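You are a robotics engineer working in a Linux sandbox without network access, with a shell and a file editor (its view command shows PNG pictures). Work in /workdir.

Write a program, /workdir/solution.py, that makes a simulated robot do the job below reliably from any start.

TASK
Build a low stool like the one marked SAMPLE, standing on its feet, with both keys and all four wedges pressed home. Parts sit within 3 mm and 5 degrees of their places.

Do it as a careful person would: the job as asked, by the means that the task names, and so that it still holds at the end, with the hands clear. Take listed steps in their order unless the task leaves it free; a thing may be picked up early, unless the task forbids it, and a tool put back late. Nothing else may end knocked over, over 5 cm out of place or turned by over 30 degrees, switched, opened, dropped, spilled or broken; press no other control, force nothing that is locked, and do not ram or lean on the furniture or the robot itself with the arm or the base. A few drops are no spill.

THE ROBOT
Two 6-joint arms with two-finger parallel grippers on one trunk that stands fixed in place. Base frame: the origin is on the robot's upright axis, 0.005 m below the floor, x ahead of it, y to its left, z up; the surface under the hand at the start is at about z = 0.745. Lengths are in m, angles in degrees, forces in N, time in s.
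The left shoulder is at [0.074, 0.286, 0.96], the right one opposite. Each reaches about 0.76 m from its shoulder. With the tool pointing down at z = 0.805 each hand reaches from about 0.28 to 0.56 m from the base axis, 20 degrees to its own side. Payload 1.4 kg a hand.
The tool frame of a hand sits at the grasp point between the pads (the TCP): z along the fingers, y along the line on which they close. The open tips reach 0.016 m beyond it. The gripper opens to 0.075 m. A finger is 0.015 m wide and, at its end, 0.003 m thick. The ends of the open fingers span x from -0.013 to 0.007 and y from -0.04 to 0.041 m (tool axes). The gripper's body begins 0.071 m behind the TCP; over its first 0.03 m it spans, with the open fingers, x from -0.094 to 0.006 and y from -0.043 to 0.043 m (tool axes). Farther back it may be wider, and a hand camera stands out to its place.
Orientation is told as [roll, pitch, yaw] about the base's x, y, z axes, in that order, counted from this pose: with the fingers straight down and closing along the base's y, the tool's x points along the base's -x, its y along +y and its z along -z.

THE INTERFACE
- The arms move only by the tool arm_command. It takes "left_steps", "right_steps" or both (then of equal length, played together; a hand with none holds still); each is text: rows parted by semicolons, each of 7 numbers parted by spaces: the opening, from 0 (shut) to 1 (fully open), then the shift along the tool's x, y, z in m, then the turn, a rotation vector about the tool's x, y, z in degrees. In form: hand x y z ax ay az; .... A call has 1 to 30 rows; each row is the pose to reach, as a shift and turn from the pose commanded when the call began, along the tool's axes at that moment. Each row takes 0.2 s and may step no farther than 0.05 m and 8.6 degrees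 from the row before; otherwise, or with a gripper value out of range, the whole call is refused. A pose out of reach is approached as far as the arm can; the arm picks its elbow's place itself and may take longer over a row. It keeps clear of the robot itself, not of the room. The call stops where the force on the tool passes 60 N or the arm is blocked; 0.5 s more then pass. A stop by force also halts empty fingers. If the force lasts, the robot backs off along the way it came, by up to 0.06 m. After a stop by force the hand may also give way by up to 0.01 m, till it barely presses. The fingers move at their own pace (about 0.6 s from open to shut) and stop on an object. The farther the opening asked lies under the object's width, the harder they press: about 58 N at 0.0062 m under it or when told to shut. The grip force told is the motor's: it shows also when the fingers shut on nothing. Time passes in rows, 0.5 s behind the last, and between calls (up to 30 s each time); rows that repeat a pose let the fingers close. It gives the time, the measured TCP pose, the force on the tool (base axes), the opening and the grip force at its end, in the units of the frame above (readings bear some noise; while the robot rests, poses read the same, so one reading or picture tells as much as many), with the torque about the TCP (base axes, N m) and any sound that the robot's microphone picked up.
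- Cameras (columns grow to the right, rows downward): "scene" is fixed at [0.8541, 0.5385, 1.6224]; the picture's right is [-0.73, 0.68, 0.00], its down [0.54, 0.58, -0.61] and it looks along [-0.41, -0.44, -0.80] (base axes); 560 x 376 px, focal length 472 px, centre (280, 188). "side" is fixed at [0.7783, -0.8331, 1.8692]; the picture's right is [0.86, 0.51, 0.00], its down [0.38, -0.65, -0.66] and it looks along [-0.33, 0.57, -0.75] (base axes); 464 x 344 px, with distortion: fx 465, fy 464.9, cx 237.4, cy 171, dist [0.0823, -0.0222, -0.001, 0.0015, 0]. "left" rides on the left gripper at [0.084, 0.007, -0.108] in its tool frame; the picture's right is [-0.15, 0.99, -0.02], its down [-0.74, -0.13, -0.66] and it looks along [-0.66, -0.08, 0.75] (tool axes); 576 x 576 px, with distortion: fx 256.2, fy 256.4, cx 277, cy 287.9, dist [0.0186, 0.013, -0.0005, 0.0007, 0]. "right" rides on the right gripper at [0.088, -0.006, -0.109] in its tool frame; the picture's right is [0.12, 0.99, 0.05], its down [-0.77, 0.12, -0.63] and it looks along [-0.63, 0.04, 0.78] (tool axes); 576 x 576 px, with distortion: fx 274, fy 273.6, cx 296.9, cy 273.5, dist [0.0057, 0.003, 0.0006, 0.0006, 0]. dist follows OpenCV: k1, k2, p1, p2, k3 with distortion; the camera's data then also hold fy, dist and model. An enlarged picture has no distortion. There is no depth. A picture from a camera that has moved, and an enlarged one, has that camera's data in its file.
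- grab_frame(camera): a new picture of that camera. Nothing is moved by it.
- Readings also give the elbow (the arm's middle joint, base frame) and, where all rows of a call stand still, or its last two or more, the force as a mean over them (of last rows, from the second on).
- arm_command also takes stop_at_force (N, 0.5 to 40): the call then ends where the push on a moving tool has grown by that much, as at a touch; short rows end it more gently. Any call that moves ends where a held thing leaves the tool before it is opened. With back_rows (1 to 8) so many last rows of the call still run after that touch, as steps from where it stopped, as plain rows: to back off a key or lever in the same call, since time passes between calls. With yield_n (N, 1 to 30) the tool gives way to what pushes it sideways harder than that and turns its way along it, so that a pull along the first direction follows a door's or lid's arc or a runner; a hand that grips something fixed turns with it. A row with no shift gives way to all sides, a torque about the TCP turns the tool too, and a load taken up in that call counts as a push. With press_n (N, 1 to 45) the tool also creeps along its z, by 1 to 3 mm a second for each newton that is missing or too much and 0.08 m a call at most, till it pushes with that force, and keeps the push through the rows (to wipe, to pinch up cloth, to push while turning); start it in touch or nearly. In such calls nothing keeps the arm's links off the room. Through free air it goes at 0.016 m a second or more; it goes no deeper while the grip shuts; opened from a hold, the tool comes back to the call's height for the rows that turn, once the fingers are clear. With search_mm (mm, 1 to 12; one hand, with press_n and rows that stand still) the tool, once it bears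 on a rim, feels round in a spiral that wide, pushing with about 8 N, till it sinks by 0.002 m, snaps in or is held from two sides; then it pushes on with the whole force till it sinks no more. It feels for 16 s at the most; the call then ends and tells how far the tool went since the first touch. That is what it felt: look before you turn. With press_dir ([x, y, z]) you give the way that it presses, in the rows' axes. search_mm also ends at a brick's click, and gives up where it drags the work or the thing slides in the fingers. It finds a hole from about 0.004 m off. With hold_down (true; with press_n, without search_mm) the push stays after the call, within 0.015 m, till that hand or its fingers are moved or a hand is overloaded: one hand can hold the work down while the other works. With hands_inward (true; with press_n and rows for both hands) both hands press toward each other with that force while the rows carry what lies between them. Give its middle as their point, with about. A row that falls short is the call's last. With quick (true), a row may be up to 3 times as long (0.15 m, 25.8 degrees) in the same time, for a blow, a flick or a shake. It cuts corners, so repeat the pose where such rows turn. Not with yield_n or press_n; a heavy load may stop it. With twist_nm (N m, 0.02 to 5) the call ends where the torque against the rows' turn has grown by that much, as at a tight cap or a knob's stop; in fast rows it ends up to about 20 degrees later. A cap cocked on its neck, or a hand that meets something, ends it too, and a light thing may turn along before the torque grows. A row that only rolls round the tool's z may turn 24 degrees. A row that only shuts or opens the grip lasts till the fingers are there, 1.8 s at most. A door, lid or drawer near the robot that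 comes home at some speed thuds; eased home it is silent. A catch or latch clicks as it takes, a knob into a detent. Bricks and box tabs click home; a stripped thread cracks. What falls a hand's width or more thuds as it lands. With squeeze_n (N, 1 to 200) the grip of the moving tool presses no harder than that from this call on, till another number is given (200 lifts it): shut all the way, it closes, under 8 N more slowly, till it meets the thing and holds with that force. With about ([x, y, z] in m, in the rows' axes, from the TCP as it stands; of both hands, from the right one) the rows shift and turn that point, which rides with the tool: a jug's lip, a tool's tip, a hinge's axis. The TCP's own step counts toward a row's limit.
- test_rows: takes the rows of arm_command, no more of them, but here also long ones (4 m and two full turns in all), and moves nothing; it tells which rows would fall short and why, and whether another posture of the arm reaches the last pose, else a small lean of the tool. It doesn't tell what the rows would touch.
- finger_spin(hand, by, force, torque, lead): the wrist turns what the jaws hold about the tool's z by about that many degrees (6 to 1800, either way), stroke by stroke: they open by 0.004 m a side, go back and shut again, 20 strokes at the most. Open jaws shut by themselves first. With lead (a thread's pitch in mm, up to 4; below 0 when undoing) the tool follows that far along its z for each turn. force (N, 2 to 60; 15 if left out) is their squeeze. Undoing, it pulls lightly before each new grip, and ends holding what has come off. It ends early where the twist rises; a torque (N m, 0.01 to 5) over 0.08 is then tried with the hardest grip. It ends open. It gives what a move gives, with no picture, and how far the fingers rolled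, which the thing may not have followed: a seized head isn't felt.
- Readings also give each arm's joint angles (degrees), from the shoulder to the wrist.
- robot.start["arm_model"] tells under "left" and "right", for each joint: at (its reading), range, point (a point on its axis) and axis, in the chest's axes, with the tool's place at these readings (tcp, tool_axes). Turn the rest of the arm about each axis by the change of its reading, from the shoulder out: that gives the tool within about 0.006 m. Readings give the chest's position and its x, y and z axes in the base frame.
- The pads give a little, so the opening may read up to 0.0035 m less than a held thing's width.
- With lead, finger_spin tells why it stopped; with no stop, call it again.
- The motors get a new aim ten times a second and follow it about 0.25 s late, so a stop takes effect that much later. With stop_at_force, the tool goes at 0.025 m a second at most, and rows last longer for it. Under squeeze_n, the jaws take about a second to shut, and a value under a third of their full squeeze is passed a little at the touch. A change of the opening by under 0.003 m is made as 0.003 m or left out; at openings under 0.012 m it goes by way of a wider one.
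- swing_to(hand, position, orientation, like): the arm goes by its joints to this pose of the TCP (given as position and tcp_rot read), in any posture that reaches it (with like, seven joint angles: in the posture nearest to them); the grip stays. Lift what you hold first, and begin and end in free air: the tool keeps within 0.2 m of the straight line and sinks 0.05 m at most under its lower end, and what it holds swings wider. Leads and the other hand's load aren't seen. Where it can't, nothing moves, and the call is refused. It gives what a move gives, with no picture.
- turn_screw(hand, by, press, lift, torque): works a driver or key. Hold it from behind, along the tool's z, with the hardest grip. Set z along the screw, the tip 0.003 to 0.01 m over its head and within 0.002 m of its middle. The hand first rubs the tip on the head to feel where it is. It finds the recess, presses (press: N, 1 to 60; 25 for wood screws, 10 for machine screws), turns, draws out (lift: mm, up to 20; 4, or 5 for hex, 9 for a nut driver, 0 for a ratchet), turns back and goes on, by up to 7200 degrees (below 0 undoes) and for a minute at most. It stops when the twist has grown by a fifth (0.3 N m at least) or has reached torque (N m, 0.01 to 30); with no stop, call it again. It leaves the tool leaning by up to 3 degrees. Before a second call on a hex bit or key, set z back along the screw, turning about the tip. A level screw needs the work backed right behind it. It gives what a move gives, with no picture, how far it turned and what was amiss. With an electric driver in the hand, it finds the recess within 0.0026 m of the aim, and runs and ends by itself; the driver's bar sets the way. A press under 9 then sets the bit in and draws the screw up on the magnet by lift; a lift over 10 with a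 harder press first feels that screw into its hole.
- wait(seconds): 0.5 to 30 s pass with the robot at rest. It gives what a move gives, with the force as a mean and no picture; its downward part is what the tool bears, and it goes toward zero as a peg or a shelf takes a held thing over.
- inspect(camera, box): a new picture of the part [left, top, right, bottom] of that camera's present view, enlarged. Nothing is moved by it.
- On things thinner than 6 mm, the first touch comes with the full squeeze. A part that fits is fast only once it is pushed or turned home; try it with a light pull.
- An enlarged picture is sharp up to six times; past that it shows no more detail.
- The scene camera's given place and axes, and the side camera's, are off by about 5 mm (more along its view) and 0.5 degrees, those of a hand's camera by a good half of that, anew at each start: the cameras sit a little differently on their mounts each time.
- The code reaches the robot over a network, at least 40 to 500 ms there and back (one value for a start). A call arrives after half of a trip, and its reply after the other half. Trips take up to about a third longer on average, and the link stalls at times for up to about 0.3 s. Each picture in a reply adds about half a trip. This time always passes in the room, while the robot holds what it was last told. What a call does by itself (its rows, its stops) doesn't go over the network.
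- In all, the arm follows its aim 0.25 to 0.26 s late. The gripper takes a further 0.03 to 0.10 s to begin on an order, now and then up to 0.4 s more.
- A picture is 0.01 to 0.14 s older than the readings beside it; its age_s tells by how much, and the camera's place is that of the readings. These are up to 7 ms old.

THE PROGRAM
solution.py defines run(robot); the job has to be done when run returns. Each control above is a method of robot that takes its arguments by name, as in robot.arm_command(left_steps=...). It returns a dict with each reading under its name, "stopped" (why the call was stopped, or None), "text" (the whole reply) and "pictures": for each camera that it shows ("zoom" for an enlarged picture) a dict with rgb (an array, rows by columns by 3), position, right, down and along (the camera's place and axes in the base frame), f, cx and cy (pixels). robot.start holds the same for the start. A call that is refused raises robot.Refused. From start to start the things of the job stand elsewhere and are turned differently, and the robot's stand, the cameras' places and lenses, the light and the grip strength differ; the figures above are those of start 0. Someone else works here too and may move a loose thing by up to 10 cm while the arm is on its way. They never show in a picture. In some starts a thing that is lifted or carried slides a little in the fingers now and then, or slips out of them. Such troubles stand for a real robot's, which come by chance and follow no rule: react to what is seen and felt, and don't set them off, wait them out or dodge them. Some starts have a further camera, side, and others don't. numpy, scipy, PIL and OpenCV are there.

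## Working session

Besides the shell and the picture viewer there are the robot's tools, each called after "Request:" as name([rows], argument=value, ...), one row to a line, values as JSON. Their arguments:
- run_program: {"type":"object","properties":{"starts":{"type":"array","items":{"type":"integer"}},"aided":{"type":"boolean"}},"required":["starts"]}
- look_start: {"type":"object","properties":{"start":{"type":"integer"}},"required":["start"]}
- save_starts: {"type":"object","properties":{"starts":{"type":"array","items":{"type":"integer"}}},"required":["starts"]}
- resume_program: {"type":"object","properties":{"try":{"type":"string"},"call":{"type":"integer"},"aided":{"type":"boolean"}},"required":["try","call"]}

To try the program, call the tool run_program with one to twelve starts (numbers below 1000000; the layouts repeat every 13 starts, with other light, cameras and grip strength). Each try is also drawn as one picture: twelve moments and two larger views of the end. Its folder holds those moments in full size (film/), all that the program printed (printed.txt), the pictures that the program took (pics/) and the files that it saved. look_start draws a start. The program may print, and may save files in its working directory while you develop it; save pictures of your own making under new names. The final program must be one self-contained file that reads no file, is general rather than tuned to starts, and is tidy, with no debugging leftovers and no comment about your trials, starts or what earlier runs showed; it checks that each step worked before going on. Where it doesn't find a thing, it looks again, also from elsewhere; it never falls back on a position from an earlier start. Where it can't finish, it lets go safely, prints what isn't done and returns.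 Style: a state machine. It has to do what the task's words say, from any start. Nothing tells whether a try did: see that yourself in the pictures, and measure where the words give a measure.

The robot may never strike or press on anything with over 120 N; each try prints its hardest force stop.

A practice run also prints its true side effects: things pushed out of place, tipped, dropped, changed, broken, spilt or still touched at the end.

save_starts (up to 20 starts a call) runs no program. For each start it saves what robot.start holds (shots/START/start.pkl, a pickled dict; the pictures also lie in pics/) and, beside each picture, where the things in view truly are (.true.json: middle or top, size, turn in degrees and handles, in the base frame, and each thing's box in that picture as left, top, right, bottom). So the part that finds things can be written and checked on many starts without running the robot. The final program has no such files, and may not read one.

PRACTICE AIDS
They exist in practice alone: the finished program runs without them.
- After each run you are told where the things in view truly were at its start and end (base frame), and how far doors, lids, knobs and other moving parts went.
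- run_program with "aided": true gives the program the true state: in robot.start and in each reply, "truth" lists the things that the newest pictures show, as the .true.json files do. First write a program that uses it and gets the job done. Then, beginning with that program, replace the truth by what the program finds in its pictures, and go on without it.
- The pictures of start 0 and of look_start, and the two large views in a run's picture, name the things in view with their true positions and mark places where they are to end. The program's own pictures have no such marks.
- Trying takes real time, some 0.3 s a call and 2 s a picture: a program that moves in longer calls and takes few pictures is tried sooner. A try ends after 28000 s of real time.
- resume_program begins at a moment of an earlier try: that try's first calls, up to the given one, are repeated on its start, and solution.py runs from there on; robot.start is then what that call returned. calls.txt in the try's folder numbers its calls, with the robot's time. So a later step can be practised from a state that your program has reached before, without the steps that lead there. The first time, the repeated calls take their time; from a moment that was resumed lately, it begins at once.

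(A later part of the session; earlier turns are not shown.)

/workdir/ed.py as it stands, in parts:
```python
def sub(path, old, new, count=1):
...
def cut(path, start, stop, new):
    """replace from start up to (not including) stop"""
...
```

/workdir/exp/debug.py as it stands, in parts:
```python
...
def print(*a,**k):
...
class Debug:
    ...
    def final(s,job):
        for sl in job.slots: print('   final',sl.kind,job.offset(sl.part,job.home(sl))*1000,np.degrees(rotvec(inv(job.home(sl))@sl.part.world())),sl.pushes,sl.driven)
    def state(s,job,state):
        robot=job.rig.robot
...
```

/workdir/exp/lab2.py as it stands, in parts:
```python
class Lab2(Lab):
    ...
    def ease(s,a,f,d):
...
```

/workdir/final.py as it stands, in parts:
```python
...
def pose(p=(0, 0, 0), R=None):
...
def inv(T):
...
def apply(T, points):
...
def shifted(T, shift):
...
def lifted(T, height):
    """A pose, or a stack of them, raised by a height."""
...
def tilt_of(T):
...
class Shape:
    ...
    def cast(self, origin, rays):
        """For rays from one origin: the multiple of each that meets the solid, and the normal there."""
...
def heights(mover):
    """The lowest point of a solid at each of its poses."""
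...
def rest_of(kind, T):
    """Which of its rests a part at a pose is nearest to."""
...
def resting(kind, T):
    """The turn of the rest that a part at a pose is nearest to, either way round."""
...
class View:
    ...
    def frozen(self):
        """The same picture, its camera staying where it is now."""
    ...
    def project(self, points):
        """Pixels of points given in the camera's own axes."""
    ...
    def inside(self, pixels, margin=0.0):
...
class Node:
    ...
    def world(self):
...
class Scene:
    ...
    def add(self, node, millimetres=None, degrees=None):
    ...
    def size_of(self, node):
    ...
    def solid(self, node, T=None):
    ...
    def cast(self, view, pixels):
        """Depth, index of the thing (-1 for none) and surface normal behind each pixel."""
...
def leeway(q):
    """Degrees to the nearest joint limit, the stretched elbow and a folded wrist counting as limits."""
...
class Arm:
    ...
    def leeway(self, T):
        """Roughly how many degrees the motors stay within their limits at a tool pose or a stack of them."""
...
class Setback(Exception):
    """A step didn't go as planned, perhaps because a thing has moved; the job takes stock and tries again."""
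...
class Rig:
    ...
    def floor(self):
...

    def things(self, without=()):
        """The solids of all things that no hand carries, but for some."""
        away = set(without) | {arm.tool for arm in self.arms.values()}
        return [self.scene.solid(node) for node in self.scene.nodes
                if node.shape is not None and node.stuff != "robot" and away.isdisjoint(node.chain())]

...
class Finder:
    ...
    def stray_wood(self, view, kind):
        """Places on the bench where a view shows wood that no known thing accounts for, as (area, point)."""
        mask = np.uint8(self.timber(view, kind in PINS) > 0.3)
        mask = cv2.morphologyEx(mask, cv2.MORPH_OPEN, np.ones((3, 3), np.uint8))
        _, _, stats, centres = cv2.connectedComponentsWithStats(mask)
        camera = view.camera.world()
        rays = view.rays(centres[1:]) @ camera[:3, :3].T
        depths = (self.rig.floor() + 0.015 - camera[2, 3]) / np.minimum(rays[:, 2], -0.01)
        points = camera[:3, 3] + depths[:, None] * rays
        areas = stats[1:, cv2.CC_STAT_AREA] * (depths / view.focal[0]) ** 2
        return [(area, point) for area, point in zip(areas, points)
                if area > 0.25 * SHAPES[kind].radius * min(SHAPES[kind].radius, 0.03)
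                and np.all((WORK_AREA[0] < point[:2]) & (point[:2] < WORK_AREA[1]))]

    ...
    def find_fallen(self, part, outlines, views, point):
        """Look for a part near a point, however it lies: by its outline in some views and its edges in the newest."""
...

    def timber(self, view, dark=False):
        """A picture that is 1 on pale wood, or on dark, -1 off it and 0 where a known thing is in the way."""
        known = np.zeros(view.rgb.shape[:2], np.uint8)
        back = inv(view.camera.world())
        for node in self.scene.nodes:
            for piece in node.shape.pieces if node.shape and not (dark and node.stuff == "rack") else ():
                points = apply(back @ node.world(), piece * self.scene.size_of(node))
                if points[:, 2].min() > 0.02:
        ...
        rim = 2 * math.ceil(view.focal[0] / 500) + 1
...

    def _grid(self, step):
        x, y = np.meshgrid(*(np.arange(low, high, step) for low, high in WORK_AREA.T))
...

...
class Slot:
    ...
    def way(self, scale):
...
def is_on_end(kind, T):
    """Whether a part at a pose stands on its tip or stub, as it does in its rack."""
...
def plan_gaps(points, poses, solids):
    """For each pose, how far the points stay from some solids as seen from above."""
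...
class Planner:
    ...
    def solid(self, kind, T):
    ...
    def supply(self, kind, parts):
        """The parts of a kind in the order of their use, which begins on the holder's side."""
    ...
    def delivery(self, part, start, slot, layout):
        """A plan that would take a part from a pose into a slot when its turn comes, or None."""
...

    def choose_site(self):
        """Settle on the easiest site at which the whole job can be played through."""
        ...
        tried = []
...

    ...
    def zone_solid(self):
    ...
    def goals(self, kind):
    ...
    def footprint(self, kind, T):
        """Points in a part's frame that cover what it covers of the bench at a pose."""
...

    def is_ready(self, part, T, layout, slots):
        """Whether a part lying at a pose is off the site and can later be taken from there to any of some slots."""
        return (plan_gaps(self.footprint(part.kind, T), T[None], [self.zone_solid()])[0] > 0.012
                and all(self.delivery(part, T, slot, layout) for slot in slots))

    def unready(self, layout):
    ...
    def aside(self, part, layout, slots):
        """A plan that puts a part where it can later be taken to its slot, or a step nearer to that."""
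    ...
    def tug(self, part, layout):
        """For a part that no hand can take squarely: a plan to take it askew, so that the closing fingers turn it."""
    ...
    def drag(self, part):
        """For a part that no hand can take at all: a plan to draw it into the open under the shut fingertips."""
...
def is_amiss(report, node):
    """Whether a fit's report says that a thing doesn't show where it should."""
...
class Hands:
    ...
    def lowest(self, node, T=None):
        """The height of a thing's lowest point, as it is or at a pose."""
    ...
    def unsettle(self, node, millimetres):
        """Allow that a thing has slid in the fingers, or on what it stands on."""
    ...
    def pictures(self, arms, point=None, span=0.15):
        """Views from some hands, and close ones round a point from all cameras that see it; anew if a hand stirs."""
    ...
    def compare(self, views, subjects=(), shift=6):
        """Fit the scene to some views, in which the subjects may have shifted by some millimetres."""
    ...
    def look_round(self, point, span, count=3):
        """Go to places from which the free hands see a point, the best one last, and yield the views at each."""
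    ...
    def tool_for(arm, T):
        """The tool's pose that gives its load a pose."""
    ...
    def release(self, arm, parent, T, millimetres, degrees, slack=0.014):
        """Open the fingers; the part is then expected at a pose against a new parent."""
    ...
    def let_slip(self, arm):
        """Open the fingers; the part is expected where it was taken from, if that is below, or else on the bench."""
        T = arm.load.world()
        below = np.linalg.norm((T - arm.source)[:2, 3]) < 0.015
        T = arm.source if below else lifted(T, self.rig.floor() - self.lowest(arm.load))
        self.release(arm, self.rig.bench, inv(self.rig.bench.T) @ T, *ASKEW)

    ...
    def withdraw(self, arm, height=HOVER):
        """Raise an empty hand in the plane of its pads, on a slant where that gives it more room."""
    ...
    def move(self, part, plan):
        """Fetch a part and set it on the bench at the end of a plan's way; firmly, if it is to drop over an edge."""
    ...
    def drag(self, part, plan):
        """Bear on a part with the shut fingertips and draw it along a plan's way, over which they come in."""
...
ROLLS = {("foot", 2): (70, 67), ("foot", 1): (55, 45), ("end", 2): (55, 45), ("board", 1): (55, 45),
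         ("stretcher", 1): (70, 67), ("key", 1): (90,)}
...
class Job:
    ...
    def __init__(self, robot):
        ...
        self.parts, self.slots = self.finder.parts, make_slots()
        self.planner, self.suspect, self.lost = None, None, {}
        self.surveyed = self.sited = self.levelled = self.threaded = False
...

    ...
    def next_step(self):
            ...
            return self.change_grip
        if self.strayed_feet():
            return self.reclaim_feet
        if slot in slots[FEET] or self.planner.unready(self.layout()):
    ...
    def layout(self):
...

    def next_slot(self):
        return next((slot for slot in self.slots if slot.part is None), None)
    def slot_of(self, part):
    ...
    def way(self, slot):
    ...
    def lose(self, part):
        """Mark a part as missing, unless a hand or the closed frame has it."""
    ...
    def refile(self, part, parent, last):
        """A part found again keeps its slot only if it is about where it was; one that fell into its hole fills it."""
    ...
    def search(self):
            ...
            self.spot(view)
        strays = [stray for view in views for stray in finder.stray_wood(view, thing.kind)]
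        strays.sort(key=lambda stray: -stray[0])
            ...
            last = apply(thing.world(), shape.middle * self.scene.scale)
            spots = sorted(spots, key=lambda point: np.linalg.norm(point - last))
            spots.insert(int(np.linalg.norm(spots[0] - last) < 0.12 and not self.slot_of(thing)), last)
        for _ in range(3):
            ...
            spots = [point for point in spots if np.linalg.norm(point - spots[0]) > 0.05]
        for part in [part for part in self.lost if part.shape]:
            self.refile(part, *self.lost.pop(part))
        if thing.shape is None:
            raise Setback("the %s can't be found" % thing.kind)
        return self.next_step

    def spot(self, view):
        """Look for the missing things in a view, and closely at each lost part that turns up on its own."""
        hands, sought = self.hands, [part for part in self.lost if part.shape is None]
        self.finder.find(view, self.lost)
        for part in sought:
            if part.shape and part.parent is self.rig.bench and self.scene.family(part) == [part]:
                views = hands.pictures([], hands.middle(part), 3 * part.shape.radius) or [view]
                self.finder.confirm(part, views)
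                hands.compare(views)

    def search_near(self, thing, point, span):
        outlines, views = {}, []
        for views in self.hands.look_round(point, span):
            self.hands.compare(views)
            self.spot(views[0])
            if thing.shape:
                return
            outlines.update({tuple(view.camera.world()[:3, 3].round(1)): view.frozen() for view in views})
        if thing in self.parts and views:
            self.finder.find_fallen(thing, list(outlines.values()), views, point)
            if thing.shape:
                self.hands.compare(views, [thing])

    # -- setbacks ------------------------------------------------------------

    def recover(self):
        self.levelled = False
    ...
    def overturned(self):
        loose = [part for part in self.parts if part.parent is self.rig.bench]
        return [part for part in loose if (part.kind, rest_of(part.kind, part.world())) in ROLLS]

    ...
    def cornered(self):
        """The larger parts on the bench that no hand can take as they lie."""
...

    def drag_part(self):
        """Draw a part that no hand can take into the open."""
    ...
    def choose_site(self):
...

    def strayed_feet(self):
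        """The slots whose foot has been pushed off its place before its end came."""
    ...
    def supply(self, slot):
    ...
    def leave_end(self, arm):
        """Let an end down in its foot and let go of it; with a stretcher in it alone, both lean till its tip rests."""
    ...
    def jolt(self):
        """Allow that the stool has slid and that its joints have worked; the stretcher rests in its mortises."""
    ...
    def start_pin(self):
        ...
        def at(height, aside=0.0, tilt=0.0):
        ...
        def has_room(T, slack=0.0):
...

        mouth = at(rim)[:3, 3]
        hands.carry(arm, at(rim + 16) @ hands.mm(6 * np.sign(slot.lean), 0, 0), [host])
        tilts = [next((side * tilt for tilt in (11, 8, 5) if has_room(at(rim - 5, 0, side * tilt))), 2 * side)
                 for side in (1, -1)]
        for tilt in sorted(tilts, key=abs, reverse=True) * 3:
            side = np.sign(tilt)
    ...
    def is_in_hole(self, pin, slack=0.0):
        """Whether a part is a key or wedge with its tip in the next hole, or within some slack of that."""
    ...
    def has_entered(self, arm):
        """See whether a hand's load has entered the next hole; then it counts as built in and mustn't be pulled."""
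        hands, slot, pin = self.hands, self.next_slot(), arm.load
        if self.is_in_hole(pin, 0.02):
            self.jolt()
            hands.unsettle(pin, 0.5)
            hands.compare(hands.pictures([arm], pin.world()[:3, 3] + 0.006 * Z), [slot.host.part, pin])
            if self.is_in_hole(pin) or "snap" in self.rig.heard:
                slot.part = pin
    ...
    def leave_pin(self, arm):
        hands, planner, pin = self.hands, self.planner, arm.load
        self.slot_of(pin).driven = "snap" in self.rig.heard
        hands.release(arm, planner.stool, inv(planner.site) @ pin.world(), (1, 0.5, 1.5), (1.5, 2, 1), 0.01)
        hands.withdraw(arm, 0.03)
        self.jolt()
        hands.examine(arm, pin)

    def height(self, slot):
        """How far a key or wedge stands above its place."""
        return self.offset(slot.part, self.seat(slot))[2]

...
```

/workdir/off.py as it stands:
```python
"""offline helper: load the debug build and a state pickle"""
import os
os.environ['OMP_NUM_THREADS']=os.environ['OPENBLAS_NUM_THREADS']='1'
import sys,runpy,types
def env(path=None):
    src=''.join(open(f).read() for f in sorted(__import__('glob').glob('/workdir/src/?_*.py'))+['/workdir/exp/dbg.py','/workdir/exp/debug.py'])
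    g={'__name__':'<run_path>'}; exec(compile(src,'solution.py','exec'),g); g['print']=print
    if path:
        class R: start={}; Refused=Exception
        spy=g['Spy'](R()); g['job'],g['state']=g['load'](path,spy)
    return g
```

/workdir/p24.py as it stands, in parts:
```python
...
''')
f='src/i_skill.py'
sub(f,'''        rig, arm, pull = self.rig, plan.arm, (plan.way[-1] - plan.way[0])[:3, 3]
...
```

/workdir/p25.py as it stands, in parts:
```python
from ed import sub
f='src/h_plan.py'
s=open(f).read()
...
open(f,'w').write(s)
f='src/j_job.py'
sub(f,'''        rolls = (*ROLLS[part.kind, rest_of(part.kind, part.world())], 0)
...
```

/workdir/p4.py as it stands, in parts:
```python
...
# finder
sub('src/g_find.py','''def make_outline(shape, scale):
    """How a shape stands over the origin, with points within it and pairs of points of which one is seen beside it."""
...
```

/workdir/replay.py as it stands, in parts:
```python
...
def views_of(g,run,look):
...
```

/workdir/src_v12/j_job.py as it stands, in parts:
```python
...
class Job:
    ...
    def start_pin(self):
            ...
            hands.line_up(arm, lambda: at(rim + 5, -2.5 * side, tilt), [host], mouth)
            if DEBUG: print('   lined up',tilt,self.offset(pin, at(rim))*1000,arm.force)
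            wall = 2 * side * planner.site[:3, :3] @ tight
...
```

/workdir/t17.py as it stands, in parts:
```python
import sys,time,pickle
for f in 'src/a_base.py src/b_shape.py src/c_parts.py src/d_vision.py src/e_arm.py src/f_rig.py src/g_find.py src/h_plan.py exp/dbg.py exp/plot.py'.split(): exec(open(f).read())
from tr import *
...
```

View /workdir/m.png

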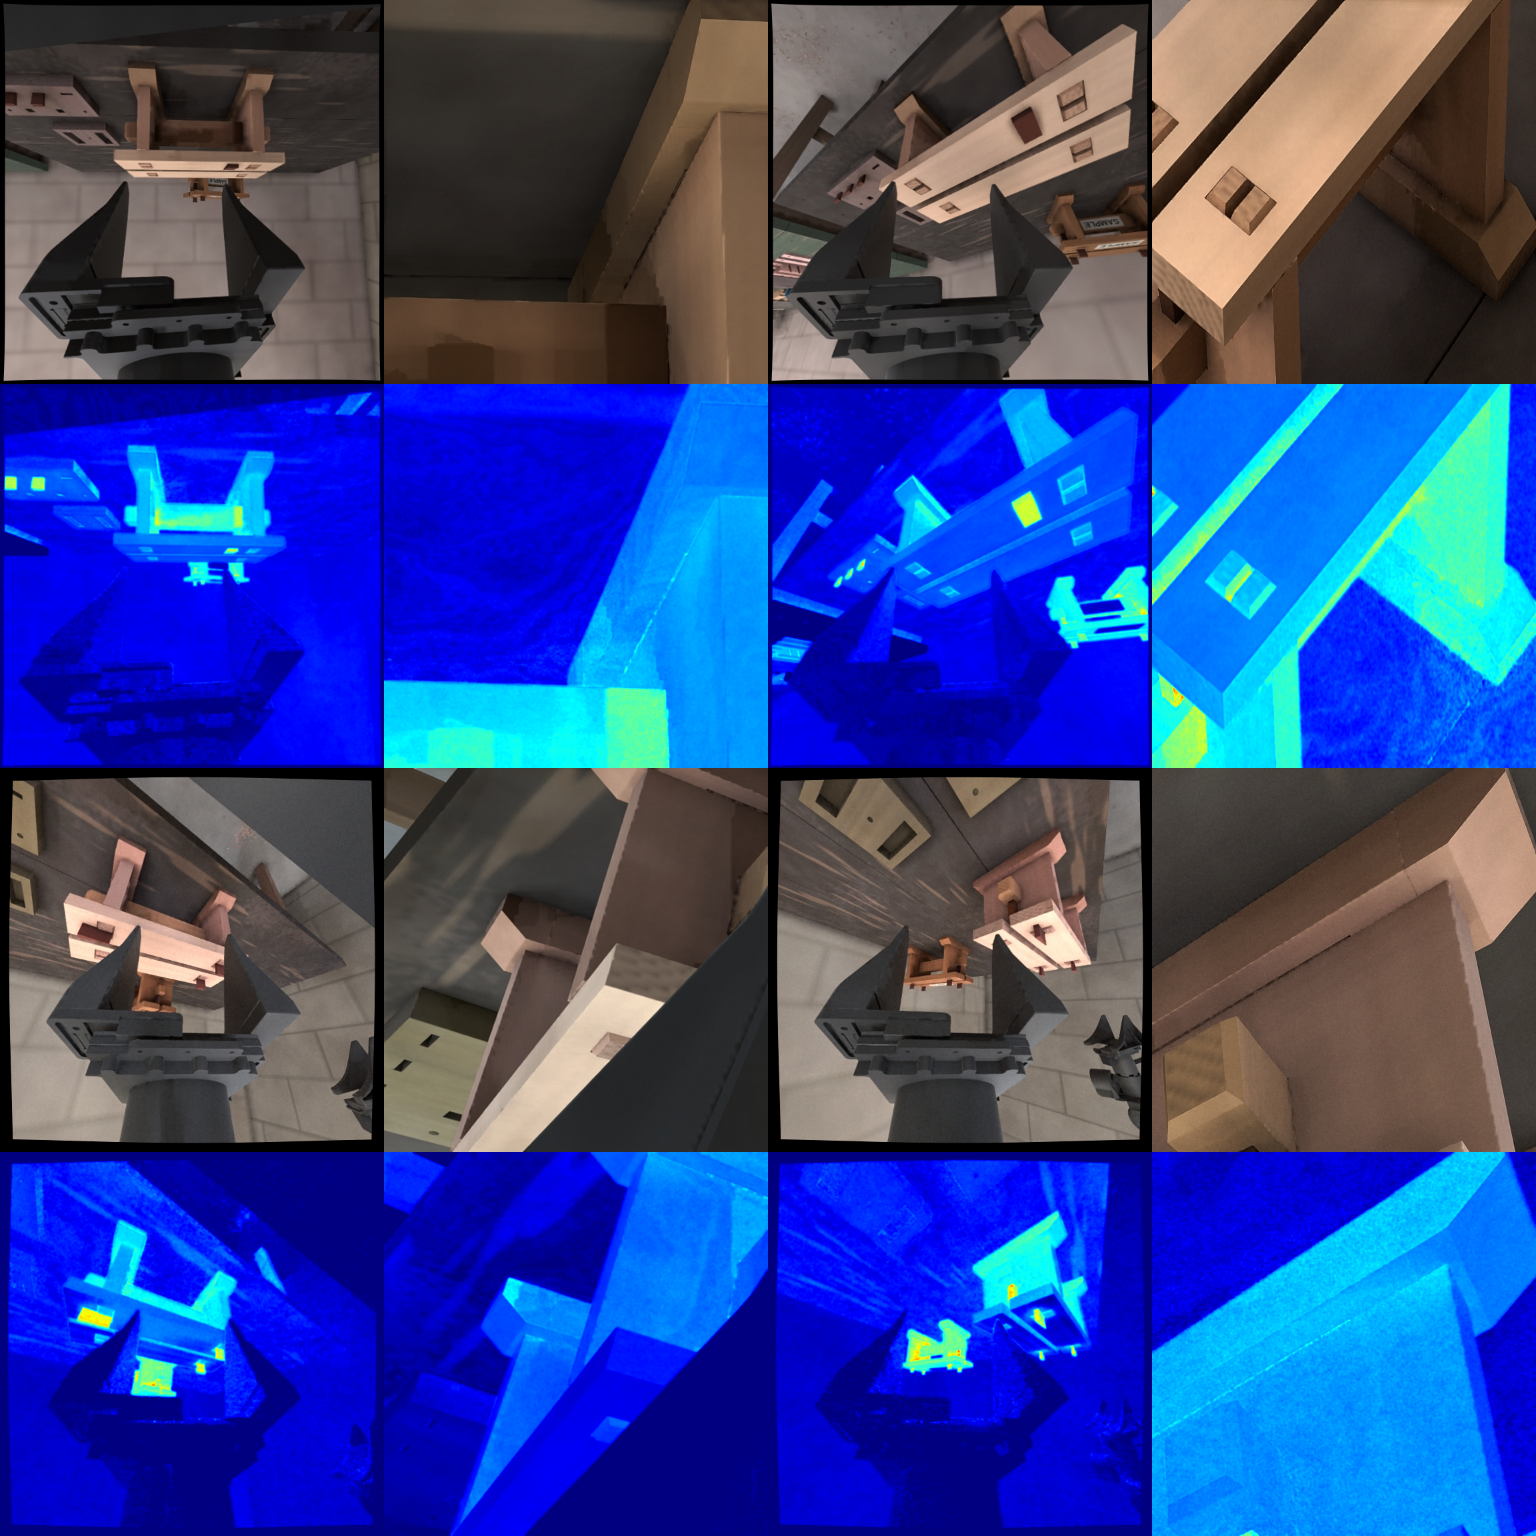

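```bash
cd /workdir; cat > p28.py <<'E'
from ed import *
# --- finding pins on a board
cut('src/g_find.py','    def timber(self, view, dark=False):','    def _grid(self, step):','''    def cover(self, view, nodes, tops=False):
        """The pixels of a view that some things may cover, or that their top faces surely do."""
        mask = np.zeros(view.rgb.shape[:2], np.uint8)
        for node in nodes:
            corners = node.shape.corners
            for piece in [corners[corners[:, 2] > node.shape.middle[2]]] if tops else node.shape.pieces:
                points = apply(inv(view.camera.world()) @ node.world(), piece * self.scene.size_of(node))
                if points[:, 2].min() > 0.02:
                    cv2.fillConvexPoly(mask, cv2.convexHull(view.project(points).round().astype(np.int32)), 1)
        rim = 2 * math.ceil(view.focal[0] / 500) + 1
        return (cv2.erode if tops else cv2.dilate)(mask, np.ones((rim, rim), np.uint8)) > 0

    def timber(self, view, dark=False):
        """A picture that is 1 on pale wood, or on dark, -1 off it and 0 where a known thing is in the way.

        Dark wood shows on the racks and on top of the boards, too."""
        nodes = [node for node in self.scene.nodes if node.shape and not (dark and node.stuff == "rack")]
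        bare = ~self.cover(view, nodes) & (view.border > 0)
        seat = (self.cover(view, [node for node in nodes if dark and node.kind == "board"], True) & (view.border > 0)
                & ~self.cover(view, [node for node in nodes if node.stuff == "robot" or node.kind == "wedge"]))
        rgb = cv2.GaussianBlur(view.rgb.astype(np.float32), (0, 0), 1.0) + 6
        woodiness = 2.2 * np.log(rgb[..., 0] / rgb[..., 1]) if dark else cv2.GaussianBlur(view.wood, (0, 0), 1.0)
        bench = view.project(apply(inv(view.camera.world()), self._grid(0.01)))
        column, row = bench[view.inside(bench)].astype(int).T
        levels = woodiness[row, column][bare[row, column]]
        level = np.percentile(levels, 20 if dark else 35) if len(levels) else np.inf
        if seat.any():
            level = np.where(seat, np.median(woodiness[seat]) + 0.1, level)
        return np.float32(np.clip((woodiness - level - 0.42) / (0.12 if dark else 0.2), -1, 1) * (bare | seat))

''')
sub('src/g_find.py','''        """Places on the bench where a view shows wood that no known thing accounts for, as (area, point)."""''',
'''        """Places where a view shows wood that no known thing accounts for, as (area, point)."""''')
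sub('src/g_find.py','''        points = camera[:3, 3] + depths[:, None] * rays
''','''        depths = np.minimum(depths, self.scene.cast(view, centres[1:])[0])
        points = camera[:3, 3] + depths[:, None] * rays
''')
sub('src/j_job.py','''            spots = sorted(spots, key=lambda point: np.linalg.norm(point - last))
            spots.insert(int(np.linalg.norm(spots[0] - last) < 0.12 and not self.slot_of(thing)), last)''',
'''            spots = sorted(spots, key=lambda point: math.dist(point[:2], last[:2]))
            spots.insert(int(math.dist(spots[0][:2], last[:2]) < 0.12 and not self.slot_of(thing)), last)''')
# --- neighbours of a part that has been found again
sub('src/j_job.py','''            raise Setback("the %s can't be found" % thing.kind)
        return self.next_step
''','''            raise Setback("the %s can't be found" % thing.kind)
        self.check_neighbours(thing)
        return self.next_step

    def check_neighbours(self, thing):
        """See whether a thing that has moved has pushed the loose parts beside it."""
        hands, middle = self.hands, self.hands.middle(thing)
        near = [part for part in self.loose_parts()
                if part is not thing and part.shape and math.dist(hands.middle(part), middle) < 0.18]
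        views = hands.pictures([], middle, 0.35) if near else []
        report = hands.compare(views, near, 15) if views else {}
        for part in near:
            if is_amiss(report, part):
                self.lose(part)
''')
sub('src/j_job.py','''    def next_slot(self):''','''    def loose_parts(self):
        """The parts that are neither in a rack, nor in a hand, nor in the closed frame."""
        return [part for part in self.parts if part.parent is self.rig.bench]

    def next_slot(self):''')
sub('src/j_job.py','''        loose = [part for part in self.parts if part.parent is self.rig.bench]
        return [part for part in loose if (part.kind, rest_of(part.kind, part.world())) in ROLLS]''',
'''        return [part for part in self.loose_parts() if (part.kind, rest_of(part.kind, part.world())) in ROLLS]''')
# --- litter
sub('src/j_job.py','''        self.planner, self.suspect, self.lost = None, None, {}''','''        self.planner, self.suspect, self.lost, self.refound = None, None, {}, set()''')
sub('src/j_job.py','''        if self.strayed_feet():
            return self.reclaim_feet''','''        if self.litter():
            return self.clear_litter
        if self.strayed_feet():
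            return self.reclaim_feet''')
sub('src/j_job.py','''            self.refile(part, *self.lost.pop(part))
''','''            self.refile(part, *self.lost.pop(part))
            self.refound.add(part)
''')
sub('src/j_job.py','''    def strayed_feet(self):''','''    def litter(self):
        """The parts that have turned up on the site or on top of other things."""
        return [part for part in self.loose_parts()
                if part in self.refound and not self.slot_of(part) and self.planner.is_in_the_way(part)]

    def clear_litter(self):
        """Put such a part aside or draw it into the open; one that no hand can get at has to wait."""
        planner, part = self.planner, self.litter()[0]
        plan = planner.aside(part, self.layout(), planner.goals(part.kind)[:1]) or planner.tug(part, self.layout())
        if plan:
            self.hands.move(part, plan)
        elif planner.holder.load:
            self.leave_end(planner.holder)
        elif not self.try_dragging(part):
            self.refound.remove(part)
        return self.next_step

    def strayed_feet(self):''')
cut('src/j_job.py','''    def drag_part(self):''','''    def choose_site(self):''','''    def try_dragging(self, part):
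        plan = None if is_on_end(part.kind, part.world()) else self.planner.drag(part)
        if plan:
            self.hands.drag(part, plan)
            self.lose(part)
        return plan is not None

    def drag_part(self):
        """Draw a part that no hand can take into the open."""
        parts = self.overturned() or self.cornered() + self.supply(self.next_slot())
        if not any(map(self.try_dragging, parts)):
            raise Setback("no %s can be brought to its place" % parts[0].kind)
        return self.next_step

''')
sub('src/h_plan.py','''    def is_ready(self, part, T, layout, slots):
        """Whether a part lying at a pose is off the site and can later be taken from there to any of some slots."""
        return (plan_gaps(self.footprint(part.kind, T), T[None], [self.zone_solid()])[0] > 0.012
                and all(self.delivery(part, T, slot, layout) for slot in slots))
''','''    def is_on_site(self, kind, T):
        return plan_gaps(self.footprint(kind, T), T[None], [self.zone_solid()])[0] < 0.012

    def is_in_the_way(self, part):
        """Whether a part lies or leans on another thing, or lies on the site without being a foot."""
        kind, T = part.kind, part.world()
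        flat = tilt_of(T @ pose(R=resting(kind, T).T)) < 5 and heights(self.solid(kind, T[None]))[0] < self.rig.floor() + 0.005
        return not flat or (kind != "foot" and self.is_on_site(kind, T))

    def is_ready(self, part, T, layout, slots):
        """Whether a part lying at a pose is off the site and can later be taken from there to any of some slots."""
        return not self.is_on_site(part.kind, T) and all(self.delivery(part, T, slot, layout) for slot in slots)
''')
sub('src/h_plan.py','''        flat = tilt_of(T @ pose(R=resting(kind, T).T)) < 5 and heights(self.solid(kind, T[None]))[0] < self.rig.floor() + 0.005
        return not flat or (kind != "foot" and self.is_on_site(kind, T))''',
'''        lean, height = tilt_of(T @ pose(R=resting(kind, T).T)), heights(self.solid(kind, T[None]))[0] - self.rig.floor()
        return lean > 5 or height > 0.005 or (kind != "foot" and self.is_on_site(kind, T))''')
# --- pins: tilt away from the arm's limits; a frame that hangs on the pin
sub('src/j_job.py','''        mouth = at(rim)[:3, 3]
        if DEBUG: pin = arm.load''','''        def ease(tilt):
            return min(arm.leeway(hands.tool_for(arm, at(rim + 5, 0, tilt))), 20)

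        def widest(side):
            usable = (tilt for tilt in side * np.array([11, 8, 5]) if ease(tilt) > min(ease(0) - 1, 8))
            return next((tilt for tilt in usable if has_room(at(rim - 5, 0, tilt))), 2 * side)

        mouth = at(rim)[:3, 3]
        if DEBUG: pin = arm.load''')
sub('src/j_job.py','''        tilts = [next((side * tilt for tilt in (11, 8, 5) if has_room(at(rim - 5, 0, side * tilt))), 2 * side)
                 for side in (1, -1)]
        for tilt in sorted(tilts, key=abs, reverse=True) * 3:''','''        for tilt in sorted(map(widest, (1, -1)), key=lambda tilt: -abs(tilt) - ease(tilt) / 3) * 3:''')
sub('src/j_job.py','''            if DEBUG: print('   lined up',tilt,self.offset''','''            if DEBUG: print('   lined up',tilt,'ease %.0f'%ease(tilt),self.offset''')
sub('src/j_job.py','''        """See whether a hand's load has entered the next hole; then it counts as built in and mustn't be pulled."""''',
'''        """See whether a hand's load has entered the next hole; then it counts as built in and mustn't be pulled.

        A frame that has gone along with the hand hangs on the pin."""''')
sub('src/j_job.py','''            hands.compare(hands.pictures([arm], pin.world()[:3, 3] + 0.006 * Z), [slot.host.part, pin])
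            if self.is_in_hole(pin) or "snap" in self.rig.heard:''','''            report = hands.compare(hands.pictures([arm], pin.world()[:3, 3] + 0.006 * Z), [slot.host.part, pin])
            if self.is_in_hole(pin) or is_amiss(report, slot.host.part) or "snap" in self.rig.heard:''')
sub('src/j_job.py','''        hands, planner, pin = self.hands, self.planner, arm.load
        self.slot_of(pin).driven = "snap" in self.rig.heard
        hands.release(arm, planner.stool, inv(planner.site) @ pin.world(), (1, 0.5, 1.5), (1.5, 2, 1), 0.01)
        hands.withdraw(arm, 0.03)
        self.jolt()
''','''        hands, planner, pin = self.hands, self.planner, arm.load
        slot, T = self.slot_of(pin), inv(planner.site) @ pin.world()
        astray = (T - inv(planner.site) @ self.seat(slot))[:3, 3] * (1, 1, 0)
        astray -= np.clip(astray, -0.006, 0.006)
        slot.driven = "snap" in self.rig.heard
        hands.release(arm, planner.stool, shifted(T, -astray), (1, 0.5, 1.5), (1.5, 2, 1), 0.01)
        hands.withdraw(arm, 0.03)
        hands.unsettle(planner.stool, 1000 * np.linalg.norm(astray))
        self.jolt()
''')
E
cat ed.py; PYTHONPATH=. python3 p28.py && ./mkfinal.sh; awk 'length>120' final.py; sed -n '/^def tilt_of/,/^$/p;/^def shifted/,/^$/p' src/a_base.py
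```

```text
def sub(path, old, new, count=1):
    path='/workdir/src/'+path if '/' not in path else path
    s=open(path).read(); assert old in s, (path, old[:80]); open(path,'w').write(s.replace(old,new,count))
def cut(path, start, stop, new):
    """replace from start up to (not including) stop"""
    path='/workdir/src/'+path if '/' not in path else path
    s=open(path).read(); a=s.index(start); b=s.index(stop,a) if stop else len(s)
    open(path,'w').write(s[:a]+new+s[b:])
3460 final.py
def shifted(T, shift):
    return pose(T[:3, 3] + shift, T[:3, :3])

def tilt_of(T):
    return math.degrees(math.acos(min(1.0, max(-1.0, T[2, 2]))))
```

```bash
cd /workdir; sed -i "s/    for sl in job.slots:\n        sl.__dict__/XX/" exp/debug.py; python3 - <<'E'
s=open('/workdir/exp/debug.py').read()
s=s.replace("    for sl in job.slots:\n        sl.__dict__","    job.__dict__.setdefault('refound',set())\n    for sl in job.slots:\n        sl.__dict__")
open('/workdir/exp/debug.py','w').write(s)
E
cat > t92.py <<'E'
import off,replay,numpy as np,cv2
rows=[]
for run,st,looks in (('095_start206',757,(165,)),('095_start208',1030,(211,))):
    g=off.env('runs/%s/state_%03d.pkl'%(run,st)); job=g['job']
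    ims=[];ws=[]
    for look in looks:
        vs=replay.views_of(g,run,look)
        for v in vs:
            print([(round(a*1e6),(p*1000).round()) for a,p in job.finder.stray_wood(v,'wedge')])
            w=job.finder.timber(v,True)
            f=lambda im:cv2.resize(im,(450,384))
            ims.append(f(v.rgb[...,::-1])); ws.append(f(cv2.applyColorMap(np.uint8((w+1)*127),cv2.COLORMAP_JET)))
    rows+= [np.hstack(ims),np.hstack(ws)]
cv2.imwrite('m.png',np.vstack(rows))
E
python3 t92.py
```

```text
look 165 [762] csLR   l:chi1/0.3mm r:chi0/0.3mm   low:
[(195, array([ 370., -103.,  893.])), (130, array([ 383., -541.,  762.]))]
[]
[]
[(346, array([ 306., -184.,  762.])), (876, array([632.,  -3., 762.])), (249, array([721.,   1., 762.])), (18338, array([ 762., -451.,  762.]))]
look 211 [1035] csLR   l:chi0/0.2mm r:chi1/0.4mm   low:
[]
[(8361, array([ 338., -727.,  762.])), (228, array([ 206., -718.,  762.]))]
[]
[(184, array([ 323., -144.,  897.])), (141, array([ 400., -118.,  897.])), (4545, array([ 687., -192.,  762.])), (347, array([ 639., -344.,  762.])), (417, array([625.,  86., 762.]))]
```

View /workdir/m.png

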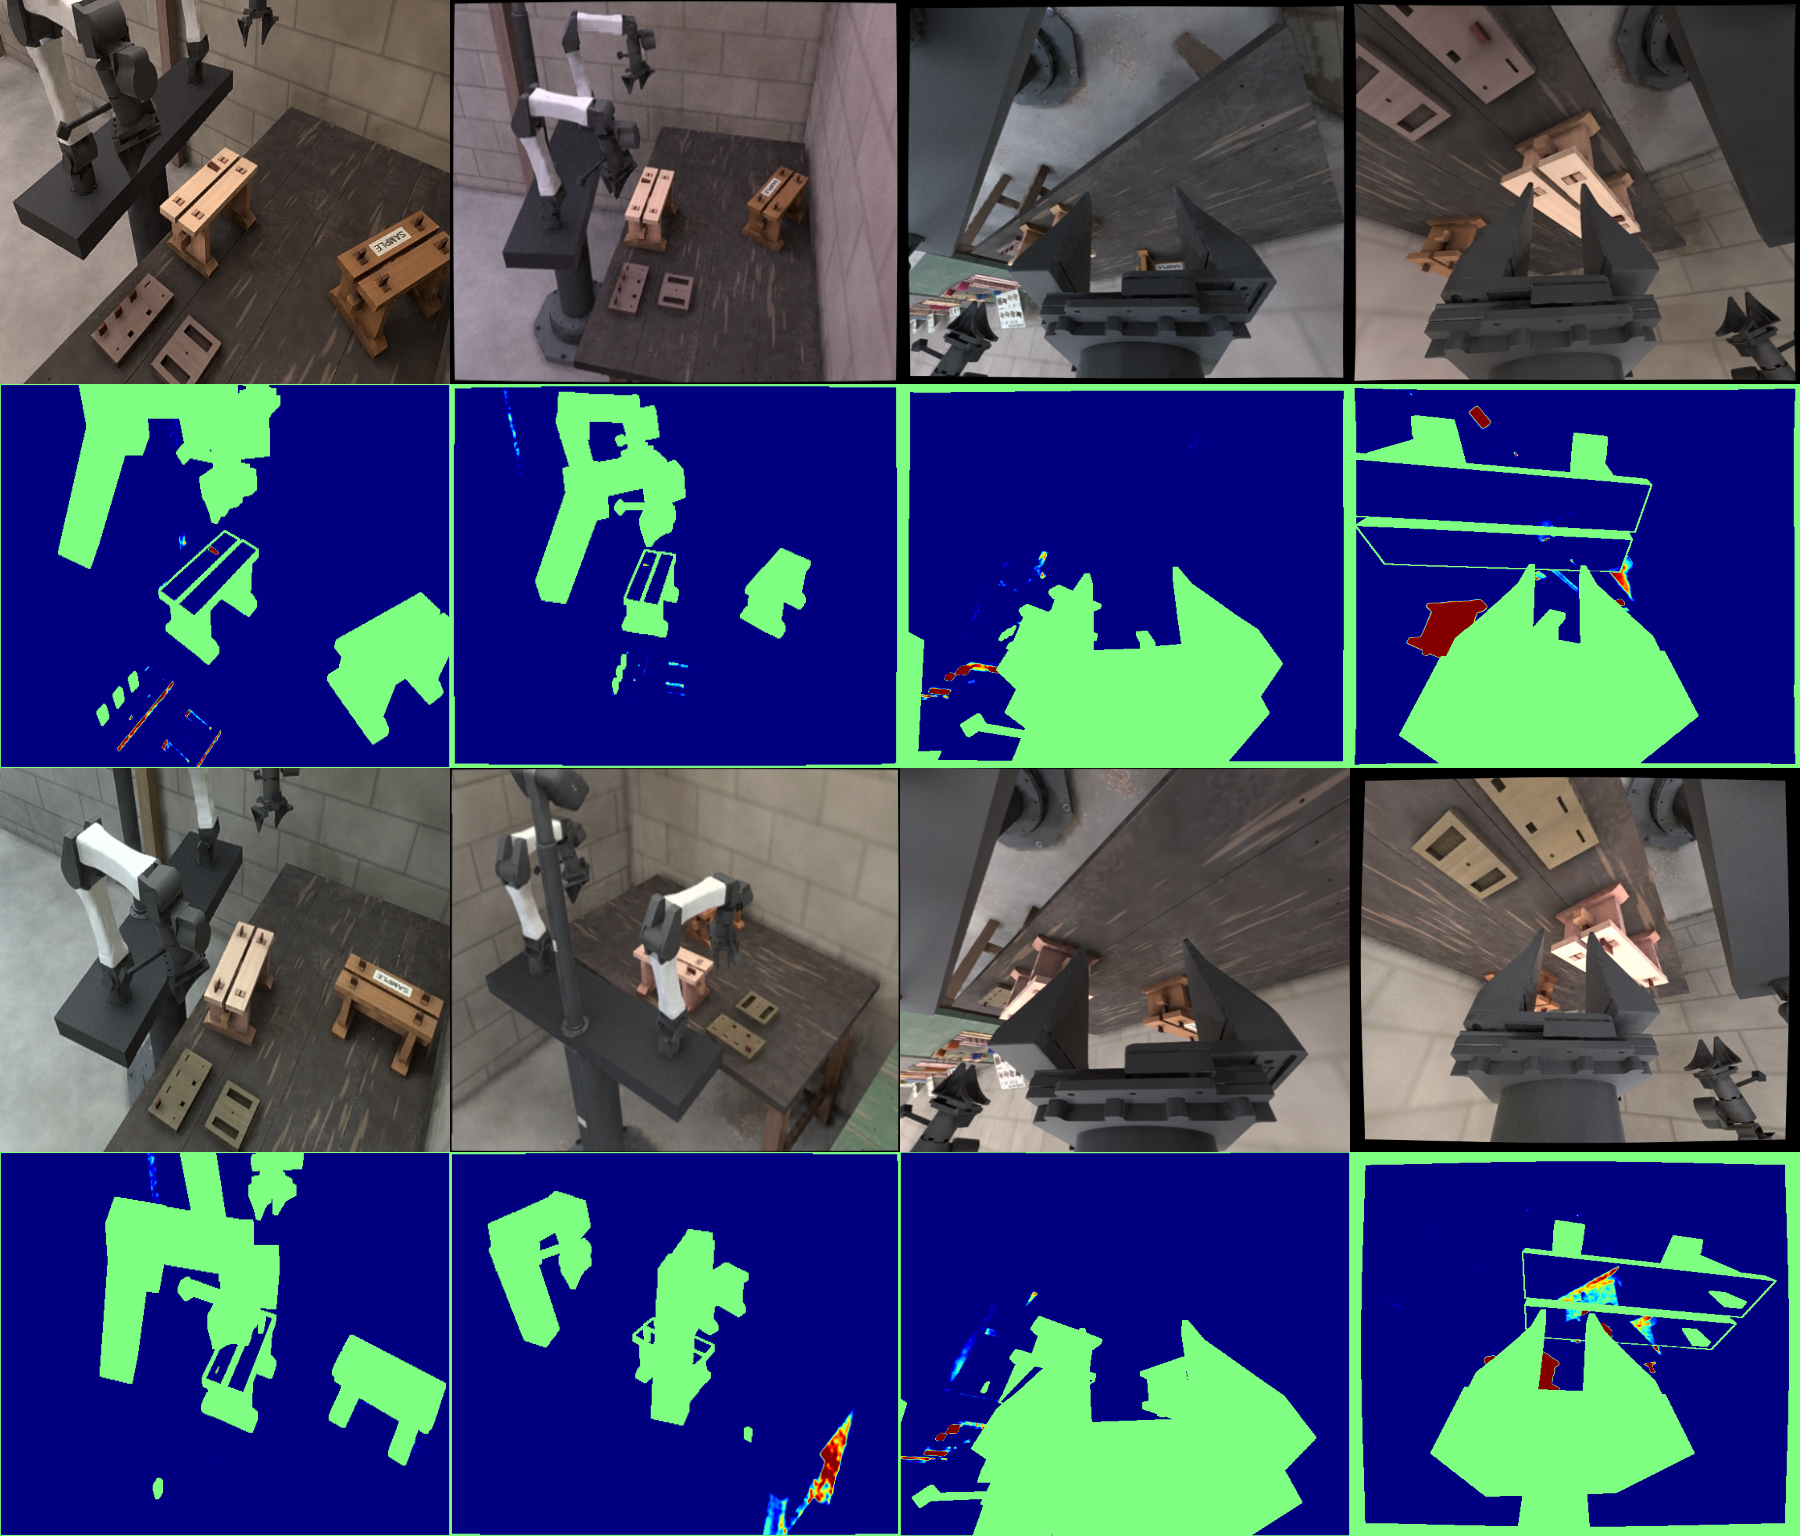

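```bash
cd /workdir; sed -n '/    def cast(/,/^$/p' src/b_shape.py; cat > p29.py <<'E'
from ed import *
cut('src/j_job.py','''        strays = [stray for view in views''','''        for part in [part for part in self.lost if part.shape]:''','''        last, known = apply(thing.world(), shape.middle * self.scene.scale), thing in self.lost
        spots = [(0.7, np.r_[rig.random.uniform((0.3, -0.5), (0.7, 0.6)), rig.floor()])]
        spots += [(0.0 if self.slot_of(thing) else 0.12, last)] * known
        for _ in range(4):
            if thing.shape:
                break
            spots += [(math.dist(point[:2], last[:2]) if known else -area, point)
                      for view in views for area, point in finder.stray_wood(view, thing.kind)]
            self.searched.append(min(spots, key=self.search_cost)[1])
            if DEBUG: print('  spot',self.searched[-1]*1000,'of',len(spots))
            views = self.search_near(thing, self.searched[-1], 0.08 + 2 * shape.radius)
''')
sub('src/j_job.py','''        self.check_neighbours(thing)
        return self.next_step
''','''        self.searched = []
        self.check_neighbours(thing)
        return self.next_step

    def search_cost(self, spot):
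        """A spot, given as (cost, point), becomes less likely with each search round it."""
        return spot[0] + 0.4 * sum(math.dist(spot[1], point) < 0.05 for point in self.searched)
''')
sub('src/j_job.py','''        self.planner, self.suspect, self.lost, self.refound = None, None, {}, set()''','''        self.planner = self.suspect = None
        self.lost, self.searched, self.refound = {}, [], set()''')
cut('src/j_job.py','''    def search_near(self, thing, point, span):''','''    # -- setbacks''','''    def search_near(self, thing, point, span):
        """Look for a thing round a point from several sides; return the views."""
        outlines, views = {}, []
        for views in self.hands.look_round(point, span):
            self.hands.compare(views)
            self.spot(views[0])
            outlines.update({(*view.camera.world()[:3, 3].round(1), view is views[0]): view.frozen() for view in views})
            if thing.shape:
                break
        if thing.shape is None and thing in self.parts and views:
            self.finder.find_fallen(thing, [view for key, view in outlines.items() if not key[-1]] or views, views, point)
            if thing.shape:
                self.hands.compare(views, [thing])
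        return list(outlines.values())

''')
sub('src/f_rig.py','''    def things(self, without=()):''','''    def ground(self, point):
        """The height of the first surface below a point."""
        drops = [shape.cast(apply(inv(T), point) / size, -T[None, 2, :3] / size)[0][0] for shape, size, T in self.things()]
        return max(point[2] - min(drops), self.floor())

    def things(self, without=()):''')
sub('src/i_skill.py','''        """Open the fingers; the part is expected where it was taken from, if that is below, or else on the bench."""''',
'''        """Open the fingers; the part is expected where it was taken from, if that is below, or else on what is."""''')
sub('src/i_skill.py','''lifted(T, self.rig.floor() - self.lowest(arm.load))''','''lifted(T, self.rig.ground(self.middle(arm.load)) - self.lowest(arm.load))''')
E
PYTHONPATH=. python3 p29.py && ./mkfinal.sh; awk 'length>120' final.py
```

```text
    def cast(self, origin, rays):
        """For rays from one origin: the multiple of each that meets the solid, and the normal there."""
        slope = np.tensordot(rays, self.planes[..., :3], (-1, -1))
        slope[np.abs(slope) < 1e-12] = 1e-12
        t = -(self.planes[..., :3] @ origin + self.planes[..., 3]) / slope
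        entries = np.where(slope < 0, t, -np.inf)
        enter, leave = entries.max(-1), np.where(slope > 0, t, np.inf).min(-1)
        enter[(enter >= leave) | (enter <= 0)] = np.inf
        rows, piece = np.arange(len(rays)), enter.argmin(1)
        return enter[rows, piece], self.planes[piece, entries[rows, piece].argmax(-1), :3]

3471 final.py
        drops = [shape.cast(apply(inv(T), point) / size, -T[None, 2, :3] / size)[0][0] for shape, size, T in self.things()]
            self.finder.find_fallen(thing, [view for key, view in outlines.items() if not key[-1]] or views, views, point)
```

```bash
cd /workdir; cat > p30.py <<'E'
from ed import *
cut('src/j_job.py','''    def search_near(self, thing, point, span):''','''    # -- setbacks''','''    def search_near(self, thing, point, span):
        """Look for a thing round a point from several sides; return the hands' wide views."""
        outlines, views, wide = {}, [], []
        for views in self.hands.look_round(point, span):
            self.hands.compare(views)
            self.spot(views[0])
            if thing.shape:
                break
            outlines.update({tuple(view.camera.world()[:3, 3].round(1)): view.frozen() for view in views})
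            wide.append(views[0].frozen())
        if thing.shape is None and thing in self.parts and views:
            self.finder.find_fallen(thing, list(outlines.values()), views, point)
            if thing.shape:
                self.hands.compare(views, [thing])
        return wide

''')
sub('src/f_rig.py','''        drops = [shape.cast(apply(inv(T), point) / size, -T[None, 2, :3] / size)[0][0] for shape, size, T in self.things()]
        return max(point[2] - min(drops), self.floor())''','''        hits = [shape.cast(apply(inv(T), point) / size, -T[None, 2, :3] / size) for shape, size, T in self.things()]
        return max(point[2] - min(drop[0] for drop, _ in hits), self.floor())''')
E
PYTHONPATH=. python3 p30.py && ./mkfinal.sh; awk 'length>120' final.py
./mkd.sh "runs/095_start206/state_749.pkl runs/095_start208/state_1022.pkl runs/095_start203/state_103.pkl runs/095_start204/state_124.pkl"
```

```text
3472 final.py
```

Request:
resume_program(try="095_start204", call=124, aided=true)

```text
start 204: the program ran to its end; ended at 1148 s after 832 calls; force stops 0; side effects: none; picture: runs/096_start204/film.png
truly, at the start (base frame, m): stool stretcher middle [0.499, -0.057, 0.756], turned 94.0 degrees; stool end middle [0.617, -0.261, 0.808], turned -86.0 degrees; stool foot middle [0.632, 0.052, 0.746], turned -91.0 degrees; seat board middle [0.513, 0.24, 0.743], turned 12.0 degrees; tusk key middle [0.488, -0.298, 0.769], turned -86.0 degrees; stool end middle [0.622, -0.336, 0.808], turned -86.0 degrees; stool foot middle [0.519, 0.444, 0.746], turned -89.0 degrees; seat board middle [0.504, 0.338, 0.743], turned 0.0 degrees; tusk key middle [0.492, -0.355, 0.769], turned -86.0 degrees; tenon wedge middle [0.433, -0.258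, 0.759], turned -86.0 degrees; tenon wedge middle [0.436, -0.303, 0.759], turned -86.0 degrees; tenon wedge middle [0.439, -0.348, 0.759], turned -86.0 degrees; tenon wedge middle [0.442, -0.393, 0.759], turned -86.0 degrees
truly, at the end (base frame, m): stool stretcher middle [0.442, -0.046, 0.808], turned 89.0 degrees; stool end middle [0.444, 0.043, 0.81], turned 89.0 degrees; stool foot middle [0.439, -0.136, 0.746], turned -91.0 degrees; seat board middle [0.474, -0.047, 0.869], turned -91.0 degrees; tusk key middle [0.444, 0.059, 0.821], turned -91.0 degrees; stool end middle [0.439, -0.136, 0.81], turned -91.0 degrees; stool foot middle [0.443, 0.043, 0.746], turned -90.0 degrees; seat board middle [0.41, -0.046, 0.869], turned -91.0 degrees; tusk key middle [0.439, -0.151, 0.82], turned 89.0 degrees; tenon wedge middle [0.412, 0.044, 0.882], turned -92.0 degrees; tenon wedge middle [0.475, 0.043, 0.882], turned -91.0 degrees; tenon wedge middle [0.407, -0.135, 0.882], turned -91.0 degrees; tenon wedge middle [0.471, -0.136, 0.882], turned -91.0 degrees
!! lost end [129]
!! found end moved 44 turned 90 up [-100.   -0.    0.] low -0 [141]
Done: the stool is built.
```

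Request:
resume_program(try="095_start203", call=103, aided=true)

```text
start 203: the program ran to its end; ended at 547 s after 195 calls; force stops 0; side effects: none; picture: runs/097_start203/film.png
truly, at the start (base frame, m): stool stretcher middle [0.503, 0.099, 0.756], turned 1.0 degrees; stool end middle [0.613, -0.252, 0.808], turned -86.0 degrees; stool foot middle [0.543, -0.023, 0.747], turned -147.0 degrees; seat board middle [0.621, 0.527, 0.744], turned -153.0 degrees; tusk key middle [0.484, -0.29, 0.769], turned -86.0 degrees; stool end middle [0.618, -0.327, 0.808], turned -86.0 degrees; stool foot middle [0.437, 0.168, 0.747], turned 99.0 degrees; seat board middle [0.496, 0.314, 0.744], turned -145.0 degrees; tusk key middle [0.488, -0.346, 0.769], turned -86.0 degrees; tenon wedge middle [0.429, -0.25, 0.76], turned -86.0 degrees; tenon wedge middle [0.432, -0.295, 0.76], turned -86.0 degrees; tenon wedge middle [0.435, -0.339, 0.76], turned -86.0 degrees; tenon wedge middle [0.439, -0.384, 0.76], turned -86.0 degrees
truly, at the end (base frame, m): stool stretcher middle [0.598, -0.407, 0.756], turned 20.0 degrees; stool end middle [0.418, -0.13, 0.762], turned -91.0 degrees; stool foot middle [0.441, 0.057, 0.747], turned -90.0 degrees; seat board middle [0.621, 0.527, 0.744], turned -153.0 degrees; tusk key middle [0.484, -0.29, 0.769], turned -86.0 degrees; stool end middle [0.618, -0.327, 0.808], turned -86.0 degrees; stool foot middle [0.457, -0.171, 0.747], turned 89.0 degrees; seat board middle [0.496, 0.314, 0.744], turned -145.0 degrees; tusk key middle [0.488, -0.346, 0.769], turned -86.0 degrees; tenon wedge middle [0.429, -0.25, 0.76], turned -86.0 degrees; tenon wedge middle [0.432, -0.295, 0.76], turned -86.0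 degrees; tenon wedge middle [0.435, -0.339, 0.76], turned -86.0 degrees; tenon wedge middle [0.439, -0.384, 0.76], turned -86.0 degrees
!! lost end [108]
!! [116] 'Job' object has no attribute 'searched' ['search'] []
!! [130] 'Job' object has no attribute 'searched' ['search'] []
!! [140] 'Job' object has no attribute 'searched' ['search'] []
!! [150] 'Job' object has no attribute 'searched' ['search'] []
!! [160] 'Job' object has no attribute 'searched' ['search'] []
!! [170] 'Job' object has no attribute 'searched' ['search'] []
!! [180] 'Job' object has no attribute 'searched' ['search'] []
!! [194] 'Job' object has no attribute 'searched' ['search'] []
!! [204] 'Job' object has no attribute 'searched' ['search'] []
!! [214] 'Job' object has no attribute 'searched' ['search'] []
!! [224] 'Job' object has no attribute 'searched' ['search'] []
!! [235] 'Job' object has no attribute 'searched' ['search'] []
!! [249] 'Job' object has no attribute 'searched' ['search'] []
!! [263] 'Job' object has no attribute 'searched' ['search'] []
!! [274] 'Job' object has no attribute 'searched' ['search'] []
!! [284] 'Job' object has no attribute 'searched' ['search'] []
!! [294] 'Job' object has no attribute 'searched' ['search'] []
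Not done; not found: end; not built in: end, stretcher, end, key, key, board, board, wedge, wedge, wedge, wedge; not in its place: foot.
```

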